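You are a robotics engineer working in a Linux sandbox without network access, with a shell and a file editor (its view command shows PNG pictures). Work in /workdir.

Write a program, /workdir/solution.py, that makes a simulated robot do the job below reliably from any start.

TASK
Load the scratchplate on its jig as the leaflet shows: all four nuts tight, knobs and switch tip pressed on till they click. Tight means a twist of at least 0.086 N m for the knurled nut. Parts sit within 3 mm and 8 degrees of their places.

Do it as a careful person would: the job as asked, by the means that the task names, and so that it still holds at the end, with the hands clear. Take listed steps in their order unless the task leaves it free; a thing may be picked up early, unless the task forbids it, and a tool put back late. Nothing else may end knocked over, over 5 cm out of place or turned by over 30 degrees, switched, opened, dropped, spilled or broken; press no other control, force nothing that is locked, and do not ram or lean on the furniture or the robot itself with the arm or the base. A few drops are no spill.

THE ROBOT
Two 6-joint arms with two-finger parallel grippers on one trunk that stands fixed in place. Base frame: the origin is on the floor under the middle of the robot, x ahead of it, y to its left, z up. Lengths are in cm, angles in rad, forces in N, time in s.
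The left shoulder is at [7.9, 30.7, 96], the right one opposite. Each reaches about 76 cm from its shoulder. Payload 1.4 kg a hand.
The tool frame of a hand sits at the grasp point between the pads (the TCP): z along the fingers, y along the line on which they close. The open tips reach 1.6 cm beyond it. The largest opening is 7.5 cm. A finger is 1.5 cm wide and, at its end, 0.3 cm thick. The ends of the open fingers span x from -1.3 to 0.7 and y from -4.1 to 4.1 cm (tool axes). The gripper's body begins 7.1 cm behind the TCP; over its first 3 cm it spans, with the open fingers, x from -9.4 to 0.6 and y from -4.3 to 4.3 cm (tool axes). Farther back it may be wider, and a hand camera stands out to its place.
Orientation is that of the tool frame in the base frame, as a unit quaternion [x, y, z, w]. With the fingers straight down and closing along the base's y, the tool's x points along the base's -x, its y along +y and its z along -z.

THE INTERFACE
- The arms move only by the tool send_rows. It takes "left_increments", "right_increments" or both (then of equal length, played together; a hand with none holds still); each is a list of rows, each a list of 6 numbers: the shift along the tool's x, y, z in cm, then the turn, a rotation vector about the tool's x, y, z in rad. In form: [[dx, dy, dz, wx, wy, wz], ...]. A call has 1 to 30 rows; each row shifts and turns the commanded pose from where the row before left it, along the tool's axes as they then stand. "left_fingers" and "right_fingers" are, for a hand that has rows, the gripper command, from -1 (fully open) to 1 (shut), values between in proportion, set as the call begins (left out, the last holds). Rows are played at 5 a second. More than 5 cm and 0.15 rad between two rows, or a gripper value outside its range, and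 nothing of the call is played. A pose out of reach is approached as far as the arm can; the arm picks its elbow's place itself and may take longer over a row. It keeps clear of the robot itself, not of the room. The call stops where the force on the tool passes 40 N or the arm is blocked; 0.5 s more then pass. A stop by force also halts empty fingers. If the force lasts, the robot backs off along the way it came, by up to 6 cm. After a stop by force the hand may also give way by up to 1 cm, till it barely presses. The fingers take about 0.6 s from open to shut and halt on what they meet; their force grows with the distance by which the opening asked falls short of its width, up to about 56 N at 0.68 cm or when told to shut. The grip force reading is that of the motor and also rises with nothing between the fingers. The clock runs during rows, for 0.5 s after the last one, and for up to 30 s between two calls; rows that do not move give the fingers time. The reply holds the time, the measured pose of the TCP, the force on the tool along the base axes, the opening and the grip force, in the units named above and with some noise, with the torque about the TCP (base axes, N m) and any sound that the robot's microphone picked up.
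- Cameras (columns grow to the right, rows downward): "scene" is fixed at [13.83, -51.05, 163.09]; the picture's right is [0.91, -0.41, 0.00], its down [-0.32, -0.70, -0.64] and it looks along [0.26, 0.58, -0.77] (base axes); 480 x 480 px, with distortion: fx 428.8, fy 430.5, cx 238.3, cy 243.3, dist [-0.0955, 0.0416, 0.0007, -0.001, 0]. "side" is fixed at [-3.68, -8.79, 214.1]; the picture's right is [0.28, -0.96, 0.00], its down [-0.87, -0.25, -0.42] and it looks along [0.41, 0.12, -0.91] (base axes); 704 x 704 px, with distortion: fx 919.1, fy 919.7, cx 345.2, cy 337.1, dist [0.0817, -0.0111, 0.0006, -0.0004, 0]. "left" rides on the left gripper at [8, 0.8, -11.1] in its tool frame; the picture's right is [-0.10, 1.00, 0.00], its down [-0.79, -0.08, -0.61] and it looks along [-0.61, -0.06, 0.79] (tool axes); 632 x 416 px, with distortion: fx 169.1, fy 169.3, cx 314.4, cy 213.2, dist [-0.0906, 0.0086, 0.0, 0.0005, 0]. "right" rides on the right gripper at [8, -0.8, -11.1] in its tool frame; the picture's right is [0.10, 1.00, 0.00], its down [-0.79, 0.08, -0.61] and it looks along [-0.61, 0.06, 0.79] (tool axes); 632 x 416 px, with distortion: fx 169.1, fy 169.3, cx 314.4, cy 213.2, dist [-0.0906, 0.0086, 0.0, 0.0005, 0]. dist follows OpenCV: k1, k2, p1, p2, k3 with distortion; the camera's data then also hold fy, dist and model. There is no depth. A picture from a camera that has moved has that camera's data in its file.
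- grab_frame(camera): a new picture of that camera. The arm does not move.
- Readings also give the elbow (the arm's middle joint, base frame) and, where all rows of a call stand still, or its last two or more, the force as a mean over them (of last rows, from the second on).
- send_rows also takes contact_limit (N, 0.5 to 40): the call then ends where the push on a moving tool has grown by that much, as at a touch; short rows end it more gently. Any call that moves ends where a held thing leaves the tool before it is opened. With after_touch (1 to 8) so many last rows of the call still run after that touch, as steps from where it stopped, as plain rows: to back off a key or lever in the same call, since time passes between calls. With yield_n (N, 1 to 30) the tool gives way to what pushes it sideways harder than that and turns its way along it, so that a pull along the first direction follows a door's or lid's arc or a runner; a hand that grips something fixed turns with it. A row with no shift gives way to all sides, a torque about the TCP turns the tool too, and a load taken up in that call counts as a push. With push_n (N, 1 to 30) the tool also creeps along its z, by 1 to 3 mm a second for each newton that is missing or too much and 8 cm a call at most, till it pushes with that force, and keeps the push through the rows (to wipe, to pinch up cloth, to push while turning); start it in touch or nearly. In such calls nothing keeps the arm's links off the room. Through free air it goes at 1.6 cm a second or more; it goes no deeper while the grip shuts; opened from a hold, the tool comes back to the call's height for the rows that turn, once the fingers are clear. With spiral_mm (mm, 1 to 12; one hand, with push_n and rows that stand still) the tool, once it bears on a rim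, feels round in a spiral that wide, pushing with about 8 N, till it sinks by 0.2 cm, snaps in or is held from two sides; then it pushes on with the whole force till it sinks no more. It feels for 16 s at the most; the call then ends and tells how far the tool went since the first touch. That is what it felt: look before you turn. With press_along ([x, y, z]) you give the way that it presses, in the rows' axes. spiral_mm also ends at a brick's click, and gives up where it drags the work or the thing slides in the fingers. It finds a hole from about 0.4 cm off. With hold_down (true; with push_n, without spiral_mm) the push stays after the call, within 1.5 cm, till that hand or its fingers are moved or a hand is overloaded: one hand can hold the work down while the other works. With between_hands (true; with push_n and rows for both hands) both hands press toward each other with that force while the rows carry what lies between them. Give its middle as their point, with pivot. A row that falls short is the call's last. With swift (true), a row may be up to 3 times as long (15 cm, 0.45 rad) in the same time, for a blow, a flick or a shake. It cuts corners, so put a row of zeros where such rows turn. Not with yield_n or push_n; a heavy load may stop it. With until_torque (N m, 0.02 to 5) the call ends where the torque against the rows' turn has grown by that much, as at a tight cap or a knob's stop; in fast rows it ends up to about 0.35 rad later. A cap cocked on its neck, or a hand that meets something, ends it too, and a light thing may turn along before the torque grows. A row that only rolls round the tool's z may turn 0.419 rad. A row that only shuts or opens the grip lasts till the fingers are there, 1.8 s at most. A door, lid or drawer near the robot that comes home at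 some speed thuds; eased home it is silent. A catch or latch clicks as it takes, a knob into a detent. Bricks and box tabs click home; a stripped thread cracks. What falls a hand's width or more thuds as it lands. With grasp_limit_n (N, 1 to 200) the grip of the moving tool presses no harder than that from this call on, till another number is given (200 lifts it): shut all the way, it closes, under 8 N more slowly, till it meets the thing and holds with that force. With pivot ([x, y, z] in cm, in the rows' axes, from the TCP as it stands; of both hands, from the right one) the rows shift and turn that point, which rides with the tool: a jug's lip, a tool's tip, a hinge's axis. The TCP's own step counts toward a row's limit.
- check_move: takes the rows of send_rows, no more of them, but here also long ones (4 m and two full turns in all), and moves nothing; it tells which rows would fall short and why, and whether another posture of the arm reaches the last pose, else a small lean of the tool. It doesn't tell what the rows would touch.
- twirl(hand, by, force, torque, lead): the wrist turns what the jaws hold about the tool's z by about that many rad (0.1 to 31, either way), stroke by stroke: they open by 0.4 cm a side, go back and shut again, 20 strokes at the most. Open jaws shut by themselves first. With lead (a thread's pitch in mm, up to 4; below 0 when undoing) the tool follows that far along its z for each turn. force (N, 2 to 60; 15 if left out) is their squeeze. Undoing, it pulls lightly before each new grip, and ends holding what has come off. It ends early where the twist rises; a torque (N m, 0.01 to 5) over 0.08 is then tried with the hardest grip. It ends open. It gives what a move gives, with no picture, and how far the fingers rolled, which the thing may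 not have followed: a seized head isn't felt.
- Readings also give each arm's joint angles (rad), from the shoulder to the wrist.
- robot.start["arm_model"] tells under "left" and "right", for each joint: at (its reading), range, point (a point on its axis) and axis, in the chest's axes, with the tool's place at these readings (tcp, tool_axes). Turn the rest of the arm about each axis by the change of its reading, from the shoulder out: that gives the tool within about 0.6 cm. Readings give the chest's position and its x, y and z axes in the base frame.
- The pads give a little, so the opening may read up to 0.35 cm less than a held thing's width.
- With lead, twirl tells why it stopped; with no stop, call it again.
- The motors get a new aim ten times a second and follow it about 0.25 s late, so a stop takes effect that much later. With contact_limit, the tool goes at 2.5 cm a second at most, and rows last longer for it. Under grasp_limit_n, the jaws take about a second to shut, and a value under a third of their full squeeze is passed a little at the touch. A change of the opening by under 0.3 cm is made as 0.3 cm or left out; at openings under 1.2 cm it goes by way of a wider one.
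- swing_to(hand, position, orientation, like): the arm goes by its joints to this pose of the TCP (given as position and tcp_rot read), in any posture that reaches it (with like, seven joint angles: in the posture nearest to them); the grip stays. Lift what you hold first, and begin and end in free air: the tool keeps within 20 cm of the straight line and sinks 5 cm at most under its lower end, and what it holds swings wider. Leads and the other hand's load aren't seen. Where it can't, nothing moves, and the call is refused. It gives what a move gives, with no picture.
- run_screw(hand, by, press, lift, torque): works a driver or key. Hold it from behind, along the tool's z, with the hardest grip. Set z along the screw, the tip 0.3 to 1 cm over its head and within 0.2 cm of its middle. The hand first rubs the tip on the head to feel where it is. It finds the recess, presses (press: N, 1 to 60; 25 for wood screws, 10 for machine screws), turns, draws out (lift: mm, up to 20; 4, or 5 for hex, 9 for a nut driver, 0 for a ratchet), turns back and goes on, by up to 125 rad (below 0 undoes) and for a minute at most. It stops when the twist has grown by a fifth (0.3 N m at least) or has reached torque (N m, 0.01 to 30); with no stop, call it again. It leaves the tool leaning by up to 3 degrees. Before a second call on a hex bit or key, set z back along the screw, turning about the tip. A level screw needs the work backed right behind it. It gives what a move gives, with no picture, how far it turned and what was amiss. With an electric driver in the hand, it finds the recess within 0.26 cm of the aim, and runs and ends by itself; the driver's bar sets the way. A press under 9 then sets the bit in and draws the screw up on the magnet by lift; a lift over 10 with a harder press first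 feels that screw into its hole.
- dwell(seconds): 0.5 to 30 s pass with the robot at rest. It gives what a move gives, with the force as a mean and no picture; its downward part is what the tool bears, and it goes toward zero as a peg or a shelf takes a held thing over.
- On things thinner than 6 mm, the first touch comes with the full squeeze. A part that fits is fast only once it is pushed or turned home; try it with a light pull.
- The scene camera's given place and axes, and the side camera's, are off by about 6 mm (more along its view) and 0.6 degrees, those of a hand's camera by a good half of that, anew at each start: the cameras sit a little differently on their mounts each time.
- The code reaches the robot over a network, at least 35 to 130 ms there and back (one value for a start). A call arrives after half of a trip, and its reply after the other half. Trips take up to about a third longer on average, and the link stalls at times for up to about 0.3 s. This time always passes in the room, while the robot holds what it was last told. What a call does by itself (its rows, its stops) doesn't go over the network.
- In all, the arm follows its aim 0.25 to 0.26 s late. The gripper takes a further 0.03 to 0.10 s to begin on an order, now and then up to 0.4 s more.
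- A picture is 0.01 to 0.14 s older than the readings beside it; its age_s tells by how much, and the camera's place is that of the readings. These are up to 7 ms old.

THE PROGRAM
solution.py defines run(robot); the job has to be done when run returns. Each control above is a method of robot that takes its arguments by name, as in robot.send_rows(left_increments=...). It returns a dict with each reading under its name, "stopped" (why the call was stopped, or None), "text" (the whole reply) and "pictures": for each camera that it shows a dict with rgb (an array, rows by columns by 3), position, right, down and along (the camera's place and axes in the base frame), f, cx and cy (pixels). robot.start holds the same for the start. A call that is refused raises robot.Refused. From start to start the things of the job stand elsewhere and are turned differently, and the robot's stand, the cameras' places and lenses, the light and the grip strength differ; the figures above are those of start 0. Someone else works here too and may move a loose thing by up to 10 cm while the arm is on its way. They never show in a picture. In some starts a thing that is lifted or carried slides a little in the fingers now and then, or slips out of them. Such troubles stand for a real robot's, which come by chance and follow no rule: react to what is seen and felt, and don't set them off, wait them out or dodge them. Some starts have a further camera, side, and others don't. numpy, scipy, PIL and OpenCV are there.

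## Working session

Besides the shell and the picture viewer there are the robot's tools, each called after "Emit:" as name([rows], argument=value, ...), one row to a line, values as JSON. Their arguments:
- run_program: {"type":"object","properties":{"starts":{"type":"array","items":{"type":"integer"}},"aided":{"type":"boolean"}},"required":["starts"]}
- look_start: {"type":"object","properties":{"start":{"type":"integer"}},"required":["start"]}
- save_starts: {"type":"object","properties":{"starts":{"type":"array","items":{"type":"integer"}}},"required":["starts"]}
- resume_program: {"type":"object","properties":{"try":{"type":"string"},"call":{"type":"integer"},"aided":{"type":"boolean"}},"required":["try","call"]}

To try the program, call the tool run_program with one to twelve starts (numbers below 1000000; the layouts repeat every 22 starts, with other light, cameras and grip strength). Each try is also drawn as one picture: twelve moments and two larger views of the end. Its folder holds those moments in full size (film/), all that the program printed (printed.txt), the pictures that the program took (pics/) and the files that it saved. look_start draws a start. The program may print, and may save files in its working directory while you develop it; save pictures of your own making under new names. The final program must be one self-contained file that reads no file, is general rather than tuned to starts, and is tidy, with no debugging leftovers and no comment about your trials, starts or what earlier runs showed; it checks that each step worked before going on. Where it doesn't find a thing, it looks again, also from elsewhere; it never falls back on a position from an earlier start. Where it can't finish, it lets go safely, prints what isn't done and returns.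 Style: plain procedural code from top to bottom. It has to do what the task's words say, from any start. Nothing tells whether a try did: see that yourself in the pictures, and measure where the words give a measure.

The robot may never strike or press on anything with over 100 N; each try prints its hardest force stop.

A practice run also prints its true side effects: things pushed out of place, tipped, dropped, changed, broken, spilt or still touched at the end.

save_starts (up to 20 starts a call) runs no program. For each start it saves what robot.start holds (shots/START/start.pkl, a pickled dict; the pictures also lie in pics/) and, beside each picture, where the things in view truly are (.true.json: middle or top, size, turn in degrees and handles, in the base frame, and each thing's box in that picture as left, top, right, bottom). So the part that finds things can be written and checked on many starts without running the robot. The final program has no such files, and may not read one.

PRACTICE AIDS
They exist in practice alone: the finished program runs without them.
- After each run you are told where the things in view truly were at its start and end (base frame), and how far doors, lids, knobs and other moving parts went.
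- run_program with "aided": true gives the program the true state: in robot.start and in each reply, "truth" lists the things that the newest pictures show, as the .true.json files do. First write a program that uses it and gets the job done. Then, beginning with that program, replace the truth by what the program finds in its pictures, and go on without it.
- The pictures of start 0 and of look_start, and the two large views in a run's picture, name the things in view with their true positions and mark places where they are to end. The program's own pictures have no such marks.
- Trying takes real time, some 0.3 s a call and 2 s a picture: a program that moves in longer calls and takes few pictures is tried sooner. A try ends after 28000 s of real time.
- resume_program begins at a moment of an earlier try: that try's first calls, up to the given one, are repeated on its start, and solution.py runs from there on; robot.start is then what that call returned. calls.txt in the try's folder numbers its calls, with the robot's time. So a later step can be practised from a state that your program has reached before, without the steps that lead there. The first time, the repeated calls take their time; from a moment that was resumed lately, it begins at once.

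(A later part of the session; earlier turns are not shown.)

```bash
cd /workdir; ls; wc -l src/*; ls runs | tail -5; cat src/a_core.py
```

```text
__pycache__
build.sh
dev
pics
runs
shots
solution.py
src
start0
v
   376 src/a_core.py
   331 src/b_see.py
   635 src/c_parts.py
   456 src/d_plan.py
   447 src/e_hands.py
   202 src/f_job.py
   175 src/g_fasten.py
    38 src/h_run.py
  2660 total
032_start119
032_start123
032_start72
032_start97
032_start99
"""Load a scratchplate on its jig with two soft arms and their hand cameras.

Lengths are in cm. Poses are 4 x 4 matrices. The bench frame has its origin on
the bench top under the middle of the jig, x toward the pickup slots, y to the
left, z up. Each arm calibrates itself against the jig from its own pictures.
"""
import cv2
import numpy as np
from scipy.spatial import ConvexHull
from scipy.spatial.transform import Rotation

rad = np.radians
SIDE = {"left": 1, "right": -1}
BENCH_HEIGHT = 74.0
JIG_TOP = 2.6
FULL_OPENING = 7.5
TIP_CORNER = np.array([0.6, 0.0, 1.6])
FOREARM = np.hypot(24.5, 6.0)
FOREARM_ANGLE = np.arctan2(6.0, 24.5)

state = {}


class Trouble(Exception):
    """A step did not work out."""


class Dropped(Trouble):
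    """The held part has left the fingers."""


class Blocked(Trouble):
    """The arm could not go where it was to go."""


def note(*words):
    print(*words)


# ---------------------------------------------------------------- geometry

def turn(axis, angle):
    """Pose that turns about one axis; angle may be an array."""
    angle = np.asarray(angle, float)
    pose = np.zeros(angle.shape + (4, 4))
    i, j = (axis + 1) % 3, (axis + 2) % 3
    pose[..., 3, 3] = pose[..., axis, axis] = 1
    pose[..., i, i] = pose[..., j, j] = np.cos(angle)
    pose[..., j, i] = np.sin(angle)
    pose[..., i, j] = -np.sin(angle)
    return pose


def shift(x, y=None, z=0.0):
    """Pose that shifts by three numbers, by a vector or by an array of vectors."""
    way = np.asarray(x, float) if y is None else np.stack(np.broadcast_arrays(x, y, z), -1)
    pose = np.zeros(way.shape[:-1] + (4, 4)) + np.eye(4)
    pose[..., :3, 3] = way
    return pose


def flat(x, y, yaw, z=0.0):
    return shift(x, y, z) @ turn(2, yaw)


def to_pose(six):
    pose = shift(six[:3])
    pose[:3, :3] = cv2.Rodrigues(np.array(six[3:6], float))[0]
    return pose


def to_six(pose):
    return np.concatenate([pose[..., :3, 3], Rotation.from_matrix(pose[..., :3, :3]).as_rotvec()], -1)


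def inv(pose):
    return np.linalg.inv(pose)


def apply(pose, points):
    """Points moved by a pose, or one point moved by an array of poses."""
    if pose.ndim > 2:
        return pose[..., :3, :3] @ np.asarray(points, float) + pose[..., :3, 3]
    return np.asarray(points, float) @ pose[:3, :3].T + pose[:3, 3]


def wrap(angle, period=2 * np.pi):
    return (angle + period / 2) % period - period / 2


def yaw_of(pose):
    return np.arctan2(pose[..., 1, 0], pose[..., 0, 0])


def norm(vector):
    return float(np.linalg.norm(vector))


def jacobian(function, x, step=1e-5):
    value = function(x)
    return value, np.stack([(function(x + step * e) - value) / step for e in np.eye(len(x))], -1)


DOWN = turn(1, np.pi).round()


def hand_pose(corner, heading, lean, bank=0.0):
    """Tool pose with the fingers' lower corner at a point, leaning out along a heading."""
    return shift(corner) @ turn(2, heading) @ turn(1, -lean) @ turn(0, bank) @ DOWN @ shift(-TIP_CORNER)


def hand_angles(pose):
    heading, pitch, bank = Rotation.from_matrix((pose @ DOWN)[:3, :3]).as_euler("ZYX")
    return np.array([heading, -pitch, bank])


def corner_of(pose):
    return apply(pose, TIP_CORNER)


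# -------------------------------------------------------------- kinematics

LINKS = [(shift(0, 0, 0), 2, 0.0), (shift(2, 0, 0), 1, 0.0), (shift(0, 0, 26.4), 1, -np.pi / 2),
         (shift(24.5, 0, 6), 1, -np.pi / 2), (shift(0, 0, -7.4), 0, 0.0), (shift(0, 0, 0), 2, 0.0)]
WRIST = np.array([-4.4, 0, -16.63])
FLANGE = shift(WRIST) @ DOWN
CAMERA_MOUNT = {"left": to_pose([8.054, 0.787, -11.067, -0.4963, -0.5480, 1.6015]),
                "right": to_pose([8.035, -0.799, -11.053, -0.5338, -0.4840, 1.4154])}

# Arm errors: base (6), joint offsets (6), sag of the pitch joints (3), tool (6).
ERROR_SPREAD = np.array([1.5, 1.5, 1.0, 0.006, 0.006, 0.02, 0.015, 0.015, 0.015, 0.035, 0.035, 0.035,
                         0.01, 0.01, 0.01, 0.1, 0.1, 0.1, 0.005, 0.005, 0.005])


def forward(hand, joints):
    pose = shift(6, 30 * SIDE[hand], 96)
    for i, (link, axis, zero) in enumerate(LINKS):
        pose = pose @ link @ turn(axis, joints[..., i] + zero)
    return pose @ FLANGE


def inverse(hand, pose):
    """Joint angles for read poses, and by how much the arm is too short for them."""
    x, y, z = np.moveaxis(apply(pose, WRIST) - [6, 30 * SIDE[hand], 96], -1, 0)
    azimuth = np.arctan2(y, x)
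    local = turn(2, -azimuth) @ pose
    swing = np.arcsin(np.clip(local[..., 1, 2], -1, 1))
    pitch = np.arctan2(local[..., 0, 2], -local[..., 2, 2])
    roll = yaw_of(turn(0, -swing) @ turn(1, pitch) @ local @ DOWN)
    out, up = np.hypot(x, y) - 2 - 7.4 * np.sin(pitch), z + 7.4 * np.cos(pitch)
    span = np.hypot(out, up)
    bend = np.arccos(np.clip((span ** 2 - 26.4 ** 2 - FOREARM ** 2) / (2 * 26.4 * FOREARM), -1, 1))
    shoulder = np.pi / 2 - np.arctan2(up, out) - np.arctan2(FOREARM * np.sin(bend), 26.4 + FOREARM * np.cos(bend))
    elbow = bend + FOREARM_ANGLE
    return np.stack([azimuth, shoulder, elbow, np.pi - shoulder - elbow - pitch, swing, roll], -1), span - 26.4 - FOREARM


def correction(hand, joints, errors):
    """What lies between the read tool pose and the true one, in the tool frame."""
    pitches = np.cumsum(joints[..., 1:4], -1)
    hand_load = np.sin(pitches[..., 2])
    forearm_load = np.sin(pitches[..., 1] - FOREARM_ANGLE) + 0.35 * hand_load
    bent = joints + errors[6:12]
    bent[..., 1:4] += errors[12:15] * np.stack(
        [np.sin(pitches[..., 0]) + 0.6 * forearm_load, forearm_load, hand_load], -1)
    return inv(forward(hand, joints)) @ forward(hand, bent) @ to_pose(errors[15:21])


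def true_pose(hand, read):
    """Bench pose of the tool for a read pose."""
    arm = state[hand]
    base = inv(state["bench"] @ to_pose(arm["errors"][:6]))
    return base @ read @ correction(hand, inverse(hand, read)[0], arm["errors"]) @ arm["drift"]


def read_pose(hand, pose):
    """The pose that the arm has to read for the tool to be at a bench pose."""
    arm = state[hand]
    wanted = read = state["bench"] @ to_pose(arm["errors"][:6]) @ pose @ inv(arm["drift"])
    for _ in range(3):
        read = wanted @ inv(correction(hand, inverse(hand, read)[0], arm["errors"]))
    return read


def slack(hand, read):
    """Room left to the nearest limit of the arm, in rad; below zero is out of reach."""
    joints, short = inverse(hand, read)
    _, shoulder, elbow, pitch, swing, roll = np.moveaxis(joints, -1, 0)
    return np.min([elbow - 0.52 - 0.05 * np.maximum(short, 0), 2.85 - elbow, shoulder + 0.7, 1.50 - abs(pitch),
                   1.45 - abs(swing), 2.03 - abs(roll)], 0)


def reach(hand, pose):
    return slack(hand, read_pose(hand, pose))


def calibrate(hand):
    """Fit the arm's errors to all camera poses that were measured against the jig."""
    arm = state[hand]
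    sights = arm["sights"][:12] + arm["sights"][12:][-60:]
    reads, cameras, weights = (np.array(column) for column in zip(*sights))
    joints = np.array([inverse(hand, read)[0] for read in reads])
    seen = inv(cameras)

    def misses(errors):
        tool = inv(state["bench"] @ to_pose(errors[:6])) @ reads @ correction(hand, joints, errors)
        return np.einsum("nij,nj->ni", weights, to_six(seen @ tool @ arm["mount"]))

    for _ in range(3):
        miss, slope = jacobian(misses, arm["errors"])
        trust = 1 / np.sqrt(1 + (miss ** 2).sum(1) / 20) if len(sights) > 3 else np.ones(len(sights))
        rows = (slope * trust[:, None, None]).reshape(-1, len(ERROR_SPREAD))
        arm["errors"] = arm["errors"] - np.linalg.solve(
            rows.T @ rows + np.diag(ERROR_SPREAD ** -2),
            rows.T @ (miss * trust[:, None]).ravel() + arm["errors"] / ERROR_SPREAD ** 2)


# ------------------------------------------------------------------ motion

SHAKE = np.array([0.004, 0.004, -0.007, 0.008, 0.009, 0.009])
LEAD_LIMIT = np.array([2.0, 2.0, 2.0, 0.08, 0.08, 0.08])
STIFFNESS = np.array([32000, 32000, 32000, 4000, 4000, 4000])  # of the joints, in N cm per rad


def reading(hand, name):
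    return state["reply"][hand + "_" + name]


def measured(hand):
    pose = shift(reading(hand, "position"))
    pose[:3, :3] = Rotation.from_quat(reading(hand, "tcp_rot")).as_matrix()
    return pose


def where(hand):
    """Bench pose of the tool, by the readings."""
    return true_pose(hand, measured(hand))


def play(hand, reads, opening=None, **options):
    """Send the tool through a list of read poses; False if it was stopped."""
    arm = state[hand]
    if opening is not None:
        options[hand + "_fingers"] = float(np.clip(1 - 2 * opening / FULL_OPENING, -1, 1))
    for first in range(0, len(reads), 30):
        rows = []
        for read in reads[first:first + 30]:
            row = to_six(inv(arm["command"]) @ read)
            rows.append([*row[:3].round(2).tolist(), *row[3:].round(4).tolist()])  # as the robot rounds them
            arm["command"] = arm["command"] @ to_pose(rows[-1])
        state["reply"] = state["robot"].send_rows(**{hand + "_increments": rows}, **options)
        state["heard"] += [line for line in state["reply"]["text"].split("\n") if "heard" in line]
        if state["reply"]["stopped"] or "out of reach" in state["reply"]["text"]:
            arm.update(command=measured(hand), aim=where(hand), lead=np.zeros(6), doubt=2.0)
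            if arm["held"] and "left the tool" in state["reply"]["text"]:
                raise Dropped(hand)
            return False
    return True


def between(start, end, step):
    """Tool poses from one to another, the fingertips going straight."""
    a, b = corner_of(start), corner_of(end)
    angles, change = hand_angles(start), wrap(hand_angles(end) - hand_angles(start))
    count = int(np.ceil(max(norm(b - a) / step, norm(change) / 0.12, 1)))
    shares = np.arange(1, count + 1)[:, None] / count
    return list(hand_pose(a + (b - a) * shares, *(angles + change * shares).T))


def fine_steps(hand, start, reads):
    """The same path with no row longer than the robot allows, and slower where the arm is nearly stretched."""
    path = []
    for read in reads:
        six, elbows = to_six(inv(start) @ read), inverse(hand, np.array([start, read]))[0][:, 2]
        bending = abs(elbows[1] - elbows[0]) / np.interp(elbows.min(), (0.6, 1.3), (0.03, 0.15))
        count = int(np.ceil(max(norm(six[:3]) / 4.5, norm(six[3:]) / 0.145, bending, 1)))
        path += [start @ to_pose(six * k / count) for k in range(1, count)] + [read]
        start = read
    return path


def shaken(hand, read, count=6, size=0.8):
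    """A dying shake of all joints, which frees them from their friction."""
    joints = inverse(hand, read)[0]
    rest = inv(forward(hand, joints)) @ read
    return [forward(hand, joints + SHAKE * share * (-1) ** k) @ rest
            for k, share in enumerate(np.linspace(size, 0.15, count))] + [read]


def commands(hand, poses):
    """What the arm has to be told for the tool to come to rest at bench poses."""
    arm = state[hand]
    reads = read_pose(hand, np.array(poses))
    if slack(hand, reads).min() < min(-0.12, slack(hand, arm["command"]) - 0.05):
        raise Blocked("a pose is out of reach")
    return shift(arm["lead"][:3]) @ reads @ to_pose([0, 0, 0, *arm["lead"][3:]])


def move(hand, *poses, step=3.0, wait=0, shake=0, rest=0, **options):
    """Move through bench poses. step is the way per row; wait, shake and rest are rows before and after."""
    arm = state[hand]
    path, last = [], arm["aim"]
    for pose in poses:
        path += between(last, pose, step)
        last = pose
    reads = fine_steps(hand, arm["command"], commands(hand, path))
    way = norm(corner_of(last) - corner_of(arm["aim"])) + 10 * norm(wrap(hand_angles(last) - hand_angles(arm["aim"])))
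    if shake:
        reads += shaken(hand, reads[-1], shake)
    arm.update(aim=last, hurried=not shake and rest < 3 and way > 1, doubt=arm["doubt"] + 0.03 + (way / 8) ** 2)
    return play(hand, [arm["command"]] * wait + reads + reads[-1:] * rest, **options)


def give(hand, read):
    """How the joints give way to one newton from below at the fingertips, and by how much these then rise."""
    levers = jacobian(lambda joints: corner_of(forward(hand, joints))[2], inverse(hand, read)[0])[1]
    return levers / STIFFNESS, levers @ (levers / STIFFNESS)


def pressing(hand, reads, depths):
    """Commands that lie some depths beyond read poses, in the way that makes the soft arm press straight down."""
    joints, ways = inverse(hand, reads)[0], np.array([np.divide(*give(hand, read)) for read in reads])
    return reads @ inv(forward(hand, joints)) @ forward(hand, joints - np.reshape(depths, (-1, 1)) * ways)


def glide(hand, poses, depths=0.0, shake=0.8):
    """Go through bench poses, one a row, with the joints kept loose; with depths the tool presses down there."""
    arm = state[hand]
    reads = pressing(hand, commands(hand, poses), depths)
    loose = [shaken(hand, read, 1, shake * (-1) ** k)[0] for k, read in enumerate(reads)]
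    arm["aim"], arm["hurried"] = poses[-1], False
    return play(hand, fine_steps(hand, arm["command"], loose + shaken(hand, reads[-1], 3, 0.7 * shake)))


def lag(hand):
    """By how much the tool falls short of its aim: a shift in base axes and a turn in its own."""
    wanted, got = read_pose(hand, state[hand]["aim"]), measured(hand)
    return np.concatenate([wanted[:3, 3] - got[:3, 3], to_six(inv(got) @ wanted)[3:]])


def learn(hand, most=1.0):
    """Add the lag of a tool in free air to the lead of its commands. Each move ends with some scatter, so average."""
    arm = state[hand]
    gain = min(most, arm["doubt"] / (arm["doubt"] + 1))
    arm["lead"] = np.clip(arm["lead"] + gain * lag(hand), -LEAD_LIMIT, LEAD_LIMIT)
    arm["doubt"] = gain


def settle(hand, *poses, within=0.1, tries=3, **options):
    """Move through poses in free air, and try the last one again till the readings agree with it."""
    for _ in range(tries):
        if not move(hand, *poses, shake=4, **options):
            return False
        miss = lag(hand)
        learn(hand)
        if norm(miss[:3] * [1, 1, 0.6]) < within and norm(miss[3:]) < within / 6:
            break
        poses, options = poses[-1:], {}
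    return True


def fingers(hand, opening, force=200.0, rows=3):
    """Set the opening; at zero the fingers shut with the given force. Returns the opening read."""
    play(hand, [state[hand]["command"]] * rows, opening, grasp_limit_n=float(force))
    return reading(hand, "gripper_width")


def begin(robot):
    state.clear()
    state.update(robot=robot, reply=robot.start, heard=[], bench=shift(0, 0, BENCH_HEIGHT), parts=[], wall=np.inf,
                 ground=0.0)
    for hand in SIDE:
        state[hand] = dict(errors=np.zeros(len(ERROR_SPREAD)), drift=np.eye(4), command=measured(hand), lead=np.zeros(6),
                           doubt=9.0, mount=CAMERA_MOUNT[hand], sights=[], finger_edges=[], hurried=False, held=None,
                           parked=False, practised=False, barred=[])
        state[hand]["aim"] = where(hand)
```

```bash
cd /workdir; cat src/b_see.py
```

```text
# ---------------------------------------------------------------- pictures

EDGE_BLEED = 0.2


def project(view, points):
    """Pixels of points given in the camera's frame."""
    k1, k2, p1, p2 = view["dist"][:4]
    depth = np.maximum(points[..., 2], 1e-3)
    x, y = points[..., 0] / depth, points[..., 1] / depth
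    r2 = np.minimum(x * x + y * y, 12)
    gain = 1 + k1 * r2 + k2 * r2 * r2
    return np.stack([(x * gain + 2 * p1 * x * y + p2 * (r2 + 2 * x * x)) * view["f"] + view["cx"],
                     (y * gain + p1 * (r2 + 2 * y * y) + 2 * p2 * x * y) * view["fy"] + view["cy"]], -1)


def pixels(view, points):
    """Pixels of bench points."""
    return project(view, apply(inv(view["pose"]), points))


def in_frame(view, spots, border=4):
    height, width = view["rgb"].shape[:2]
    return ((spots[..., 0] > border) & (spots[..., 0] < width - 1 - border)
            & (spots[..., 1] > border) & (spots[..., 1] < height - 1 - border))


def sample(image, spots, method=cv2.INTER_CUBIC):
    grid = np.clip(spots, -1e4, 1e4).astype(np.float32).reshape(len(spots), -1, 2)
    values = cv2.remap(image, grid, None, method, borderMode=cv2.BORDER_REPLICATE)
    return values.reshape(spots.shape[:-1] + image.shape[2:])


def make_view(picture):
    view = {key: picture[key] for key in ("rgb", "f", "cx", "cy")}
    view["fy"] = picture.get("fy", picture["f"])
    view["dist"] = np.array(picture.get("dist", np.zeros(5)), float)
    view["soft"] = cv2.GaussianBlur(picture["rgb"].astype(np.float32), (0, 0), 0.7)
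    u, _, v = np.linalg.svd(np.array([picture["right"], picture["down"], picture["along"]]).T)
    view["given"] = shift(picture["position"])
    view["given"][:3, :3] = u @ v
    view["pose"] = inv(state["bench"]) @ view["given"]
    view["hidden"] = np.zeros(picture["rgb"].shape[:2], np.uint8)
    return view


def find_edges(image, spots, normals, span):
    """The steepest fall of brightness along each normal: its place and its steepness."""
    steps = np.arange(-span - 1, span + 1.01, 0.5)
    profile = sample(image, spots[:, None] + steps[None, :, None] * normals[:, None])
    fall, steps = profile[:, :-2] - profile[:, 2:], steps[1:-1]
    best = np.clip(np.argmax(fall * np.exp(-0.3 * (steps / span) ** 2), 1), 1, len(steps) - 2)
    before, peak, after = (fall[np.arange(len(best)), best + k] for k in (-1, 0, 1))
    offset = steps[best] + 0.5 * np.clip(0.5 * (before - after) / np.minimum(before - 2 * peak + after, -1e-6), -1, 1)
    return spots + offset[:, None] * normals, np.where(abs(offset) < span, peak, 0)


def edge_normals(view, pose, points, along, outward):
    """Pixels of edge points and the picture's normals there, pointing the outward way."""
    spots = project(view, apply(pose, points))
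    tangent = project(view, apply(pose, points + 0.01 * along)) - spots
    normals = tangent[:, ::-1] * [1, -1] / (np.linalg.norm(tangent, axis=1, keepdims=True) + 1e-12)
    side = ((project(view, apply(pose, points + 0.01 * outward)) - spots) * normals).sum(1)
    return spots, normals * np.sign(side)[:, None]


# ------------------------------------------------------------- own fingers

FINGER_EDGES = [((-0.49, 0.0, 1.57), (-1.88, 0.0, -0.03), 8, (0, -1, 0)),
                ((-1.88, 0.0, -0.03), (-5.13, 0.24, -3.59), 6, (0, -1, 0)),
                ((0.64, 0.28, 1.6), (0.64, 0.76, -1.16), 8, (0, 1, 0)),
                ((0.64, 0.76, -1.16), (0.66, 2.28, -4.84), 16, (0, 1, 0)),
                ((0.6, 0.0, 1.58), (-0.49, 0.0, 1.57), 2, (0, -1, 0)),
                ((0.6, 0.1, 1.59), (0.63, 0.18, 1.59), 1, (0, 0, 1))]
FINGER_BLOCKS = [[(0.62, 0, 1.6), (0.62, 0.28, 1.6), (-0.5, 0, 1.6), (0.64, 0.76, -1.16), (0.64, 0, -1.16),
                  (-2.9, 0.07, -1.16)],
                 [(0.64, 0.76, -1.16), (0.64, 0, -1.16), (-2.9, 0.07, -1.16), (0.66, 2.3, -4.84),
                  (0.66, 2.6, -6.7), (-7.5, 0.3, -6.0), (-7.5, 2.6, -7.0)]]
BODY_BLOCKS = [[(x, y, z) for x, z in ((0.7, -6.6), (-9.4, -7), (0.9, -10.4)) for y in (-4.9, 4.9)],
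               [(x, y, z) for x in (-7.5, -1.0) for y in (-3.0, 3.0) for z in (-10, -15)]]


def on_finger(points, side, opening):
    return np.asarray(points, float) * [1, side, 1] + [0, side * opening / 2, 0]


def fit_mount(hand, view, opening):
    """Refine where the camera sits on the hand from the outline of the empty fingers."""
    arm = state[hand]
    points, along, outward = [], [], []
    for side in (1, -1):
        for start, end, count, way in FINGER_EDGES:
            start, end = on_finger([start, end], side, opening)
            for share in (np.arange(count) + 0.8) / (count + 0.6):
                points.append(start + share * (end - start))
                along.append(end - start)
                outward.append(np.multiply(way, [1, side, 1]))
    points, along, outward = np.array(points), np.array(along), np.array(outward)
    grey = view["soft"].mean(2)
    spread = np.array([0.25, 0.25, 0.35, 0.004, 0.004, 0.004])
    offset = to_six(inv(CAMERA_MOUNT[hand]) @ arm["mount"])
    for span in (3, 2) if len(arm["finger_edges"]) > 2 else (10, 7, 5, 3, 2):
        spots, normals = edge_normals(view, inv(arm["mount"]), points, along, outward)
        found, steep = find_edges(-grey, spots, normals, span)
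        good = (steep > 5) & (sample(grey, found - 1.6 * normals) < 80)
        edges = arm["finger_edges"] + [(points[good], found[good], normals[good])]
        known, seen, ways = (np.vstack(column) for column in zip(*edges))

        def misses(six):
            spots = project(view, apply(inv(CAMERA_MOUNT[hand] @ to_pose(six)), known))
            return ((spots - seen) * ways).sum(1) - EDGE_BLEED

        for _ in range(3):
            miss, slope = jacobian(misses, offset)
            weight = 4 / (1 + (miss / max(0.3, span / 5)) ** 2) / np.sqrt(len(edges))
            offset = offset - np.linalg.solve(slope.T @ (weight[:, None] * slope) + np.diag(spread ** -2),
                                              slope.T @ (weight * miss) + offset / spread ** 2)
        arm["mount"] = CAMERA_MOUNT[hand] @ to_pose(offset)
    arm["finger_edges"] = edges


def hand_mask(hand, view, opening):
    """Pixels that the hand itself covers."""
    mask = np.zeros(view["rgb"].shape[:2], np.uint8)
    blocks = [on_finger(block, side, opening) for block in FINGER_BLOCKS for side in (1, -1)] + BODY_BLOCKS
    for block in blocks:
        spots = project(view, apply(inv(state[hand]["mount"]), block))
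        cv2.fillConvexPoly(mask, cv2.convexHull(np.round(spots * 16).astype(np.int32)), 1, shift=4)
    return cv2.dilate(mask, np.ones((3, 3), np.uint8))


# ----------------------------------------------------------------- the jig

SLOTS = [(2.5, 7.6), (2.5, 2.0), (2.5, -3.6)]
STUDS = [(-4.8, 4.8), (-4.8, 0.0), (-4.8, -4.8), (-3.6, -9.5)]


def oblong(length, width, radius=0.0, middle=(0, 0), count=5):
    """Outline of a rectangle with round corners, anticlockwise."""
    outline = []
    for k, (sx, sy) in enumerate(((1, 1), (-1, 1), (-1, -1), (1, -1))):
        for angle in (k + np.linspace(0, 1, count if radius else 1)) * np.pi / 2:
            point = (sx * (length / 2 - radius) + radius * np.cos(angle), sy * (width / 2 - radius) + radius * np.sin(angle))
            if not outline or min(norm(np.subtract(point, outline[i])) for i in (0, -1)) > 1e-6:
                outline.append(point)
    return np.array(outline) + middle


def disc(diameter, middle=(0, 0), count=24):
    angles = np.arange(count) * 2 * np.pi / count
    return np.c_[np.cos(angles), np.sin(angles)] * diameter / 2 + middle


def pot_pocket(middle):
    angles = np.linspace(-1.78, 1.78, 15)
    return np.vstack([np.c_[np.cos(angles), np.sin(angles)] * 1.235, [(-1.945, 0.845), (-1.945, -0.845)]]) + middle


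JIG_OUTLINE = oblong(18.0, 26.6, 0.86)
POCKETS = ([oblong(8.44, 2.49, 1.245, slot, 7) for slot in SLOTS]
           + [oblong(1.7, 1.9, 0, STUDS[0]), pot_pocket(STUDS[1]), pot_pocket(STUDS[2]), oblong(2.48, 1.99, 0, STUDS[3])])


def edge_points(outline, height, spacing, sign=1):
    """Points, tangents and outward normals along an anticlockwise outline."""
    rows = []
    for start, end in zip(outline, np.roll(outline, -1, 0)):
        length = norm(end - start)
        dx, dy = (end - start) / length
        count = max(1, int(round(length / spacing)))
        for share in (np.arange(count) + 0.75) / (count + 0.5):
            rows.append([[*(start + share * (end - start)), height], [dx, dy, 0], [sign * dy, -sign * dx, 0]])
    return np.array(rows)


JIG_EDGES = np.vstack([edge_points(JIG_OUTLINE, JIG_TOP, 0.55)]
                      + [edge_points(pocket, JIG_TOP, 0.45, -1) for pocket in POCKETS])


def track_jig(view, pose, spans, spread, edges=JIG_EDGES):
    """Camera pose from the jig's edges: the pose, its information matrix, the edges that agree and that show."""
    points, along, outward = edges.transpose(1, 0, 2)
    red, warmth = view["soft"][..., 0].copy(), view["soft"][..., 0] - view["soft"][..., 2]
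    hidden = cv2.dilate(view["hidden"], np.ones((5, 5), np.uint8))
    offset = np.zeros(6)
    for span in spans:
        into = inv(pose @ to_pose(offset))
        spots, normals = edge_normals(view, into, points, along, outward)
        found, steep = find_edges(red, spots, normals, span)
        inside = sample(red, found - 2 * normals)
        usable = (apply(into, points)[:, 2] > 1) & in_frame(view, spots) & (sample(hidden, spots, cv2.INTER_NEAREST) == 0)
        good = usable & (steep > 6) & (sample(warmth, found - 2 * normals) > 0.27 * inside)
        if good.sum() < 25:
            return pose, np.zeros((6, 6)), 0, int(usable.sum())

        def misses(six):
            spots = project(view, apply(inv(pose @ to_pose(six)), points[good]))
            return ((spots - found[good]) * normals[good]).sum(1) + EDGE_BLEED

        for _ in range(3):
            miss, slope = jacobian(misses, offset)
            weight = 4 / (1 + (miss / max(0.3, span / 6)) ** 2)
            information = slope.T @ (weight[:, None] * slope)
            offset = offset - np.linalg.solve(information + np.diag(spread ** -2),
                                              slope.T @ (weight * miss) + offset / spread ** 2)
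    return pose @ to_pose(offset), information, int((abs(miss) < 0.7).sum()), int(usable.sum())


def catch_jig(view, pose, edges=JIG_EDGES):
    """Like track_jig, but from a camera pose that may be several degrees off."""
    points, _, outward = edges.transpose(1, 0, 2)
    soft = cv2.GaussianBlur(view["soft"], (0, 0), 1.4)
    woodiness = np.clip(soft[..., 0] - soft[..., 2], 0, None) * soft[..., 0]
    sides = np.stack([apply(inv(pose), points + k * outward) for k in (-0.5, 0.5)])
    scores = []
    for a in np.linspace(-0.16, 0.16, 19):
        for b in np.linspace(-0.16, 0.16, 19):
            for c in (-0.08, 0.0, 0.08):
                values = sample(woodiness, project(view, apply(to_pose([0, 0, 0, a, b, c]), sides)), cv2.INTER_LINEAR)
                scores.append(((values[0] - values[1]).sum(), (a, b, c)))
    spread = np.array([3, 3, 3, 0.2, 0.2, 0.2])
    fits = [track_jig(view, pose @ inv(to_pose([0, 0, 0, *angles])), (12, 8, 6, 4, 3, 2, 2), spread, edges)
            for _, angles in sorted(scores, reverse=True)[:4]]
    return max(fits, key=lambda fit: fit[2])


def look(hand, steady=True):
    """A picture of a hand's camera, with its bench pose and that of the tool. steady: the hand touches nothing."""
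    arm = state[hand]
    if arm["hurried"]:
        state["reply"], arm["hurried"] = state["robot"].dwell(seconds=0.5), False
    view = make_view(state["robot"].grab_frame(camera=hand)["pictures"][hand])
    view["hand"], view["opening"] = hand, reading(hand, "gripper_width")
    if arm["held"] is None and view["opening"] > 4.5 and len(arm["finger_edges"]) < 10:
        fit_mount(hand, view, view["opening"])
    view["mount"], view["hidden"] = arm["mount"], hand_mask(hand, view, view["opening"])
    view["read"] = view["given"] @ inv(CAMERA_MOUNT[hand])
    view["read"][:3, 3] = reading(hand, "position")
    arm["drift"] = np.eye(4)
    view["pose"] = true_pose(hand, view["read"]) @ arm["mount"]
    locate(view, steady)
    return view


def locate(view, steady):
    """Correct a view's pose by the jig, where that shows, and teach the arm from it."""
    hand, arm = view["hand"], state[view["hand"]]
    carry(hand, view["pose"] @ inv(arm["mount"]))
    shown = np.ones(len(JIG_EDGES), bool)
    for planes in solids(state["parts"]):
        shown &= ~behind(JIG_EDGES[:, 0], view["pose"][:3, 3], planes, -0.15)
    if len(arm["sights"]) < 3:
        pose, information, agreeing, usable = catch_jig(view, view["pose"], JIG_EDGES[shown])
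    else:
        spread = np.array([0.1, 0.1, 0.08, 0.004, 0.004, 0.004]) * max(1, 20 / len(arm["sights"]))
        pose, information, agreeing, usable = track_jig(view, view["pose"], (5, 3, 2, 2), spread, JIG_EDGES[shown])
    view["fixed"], view["agree"] = agreeing > max(40 if arm["sights"] else 90, 0.65 * usable), (agreeing, usable)
    if view["fixed"]:
        view["pose"] = pose
        if steady:
            cover = inv(information + np.eye(6)) + np.diag(np.array([0.05, 0.05, 0.05, 0.0015, 0.0015, 0.0015]) ** 2)
            arm["sights"].append((view["read"], pose, np.linalg.cholesky(inv(cover)).T))
            calibrate(hand)
        arm["drift"] = inv(true_pose(hand, view["read"])) @ pose @ inv(arm["mount"])
    view["tool"] = view["pose"] @ inv(arm["mount"])
    carry(hand, view["tool"])


def from_above(view, height, xs, ys):
    """The picture laid out on a level plane, rows along x, and where it is valid."""
    grid = np.stack([*np.meshgrid(xs, ys, indexing="ij"), np.full((len(xs), len(ys)), height)], -1)
    points = apply(inv(view["pose"]), grid)
    spots = project(view, points)
    valid = (points[..., 2] > 1) & in_frame(view, spots, 1) & (sample(view["hidden"], spots, cv2.INTER_NEAREST) == 0)
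    return sample(view["soft"], spots, cv2.INTER_LINEAR), valid


def jig_guesses(view):
    """Scored places (x, y, yaw) where the view shows something like the jig."""
    cell = 0.5
    xs, ys = np.arange(5, 105, cell), np.arange(-70, 90, cell)
    image, valid = from_above(view, JIG_TOP, xs, ys)
    wood = ((image[..., 0] > 1.45 * image[..., 2]) & (image[..., 0] > 1.03 * image[..., 1])
            & (image[..., 1] > 0.68 * image[..., 0]) & (image[..., 0] > 100))
    evidence = np.where(valid, np.where(wood, 1.0, -1.0), 0).astype(np.float32)
    guesses = []
    for yaw in np.arange(-np.pi, np.pi, rad(6)):
        stencil = np.zeros((81, 81), np.float32)
        for outlines, value in (([oblong(22, 30.6, 2)], -1.2), ([JIG_OUTLINE], 1), (POCKETS, -3)):
            for outline in outlines:
                spots = outline @ turn(2, yaw)[:2, :2].T / cell + 40
                cv2.fillConvexPoly(stencil, np.round(spots[:, ::-1] * 16).astype(np.int32), value, shift=4)
        scores = cv2.filter2D(evidence, -1, stencil - 0.15 * (stencil > 0), borderType=cv2.BORDER_CONSTANT)
        i, j = np.unravel_index(np.argmax(scores), scores.shape)
        guesses.append((float(scores[i, j]), xs[i], ys[j], yaw))
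    return sorted(guesses, reverse=True)[:2]


def set_bench(pose):
    aims = {hand: read_pose(hand, state[hand]["aim"]) for hand in SIDE}
    state["bench"] = pose
    for hand in SIDE:
        state[hand]["aim"] = true_pose(hand, aims[hand])


def find_jig():
    """Set the bench frame: guess from all cameras, confirm with the left hand's."""
    robot, level = state["robot"], shift(0, 0, BENCH_HEIGHT)
    fixed = [name for name in robot.start["pictures"] if name not in SIDE]
    for corner, heading in (((40, 26, 19), 0.0), ((34, 20, 20), -0.35), ((32, 28, 20), 0.45), ((46, 18, 20), -0.2)):
        set_bench(level)
        move("left", hand_pose(corner, heading, 0.35), rest=3)
        views = [make_view(robot.grab_frame(camera=name)["pictures"][name]) for name in fixed]
        view = make_view(robot.grab_frame(camera="left")["pictures"]["left"])
        fit_mount("left", view, reading("left", "gripper_width"))
        view["hidden"] = hand_mask("left", view, reading("left", "gripper_width"))
        for _, x, y, yaw in sorted(sum((jig_guesses(one) for one in views + [view]), []), reverse=True):
            bench = level @ flat(x, y, yaw)
            pose, _, agreeing, usable = catch_jig(view, inv(bench) @ view["given"])
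            if agreeing > max(150, 0.55 * usable):
                for one in views:
                    seen, _, count, _ = track_jig(one, inv(bench) @ one["given"], (4, 3, 2, 2),
                                                  np.array([1, 1, 1, 0.03, 0.03, 0.05]))
                    if count > 200:
                        found = one["given"] @ inv(seen)
                        bench = level @ flat(found[0, 3], found[1, 3], yaw_of(found))
                set_bench(bench)
                return
    raise Trouble("the jig was not found")
```

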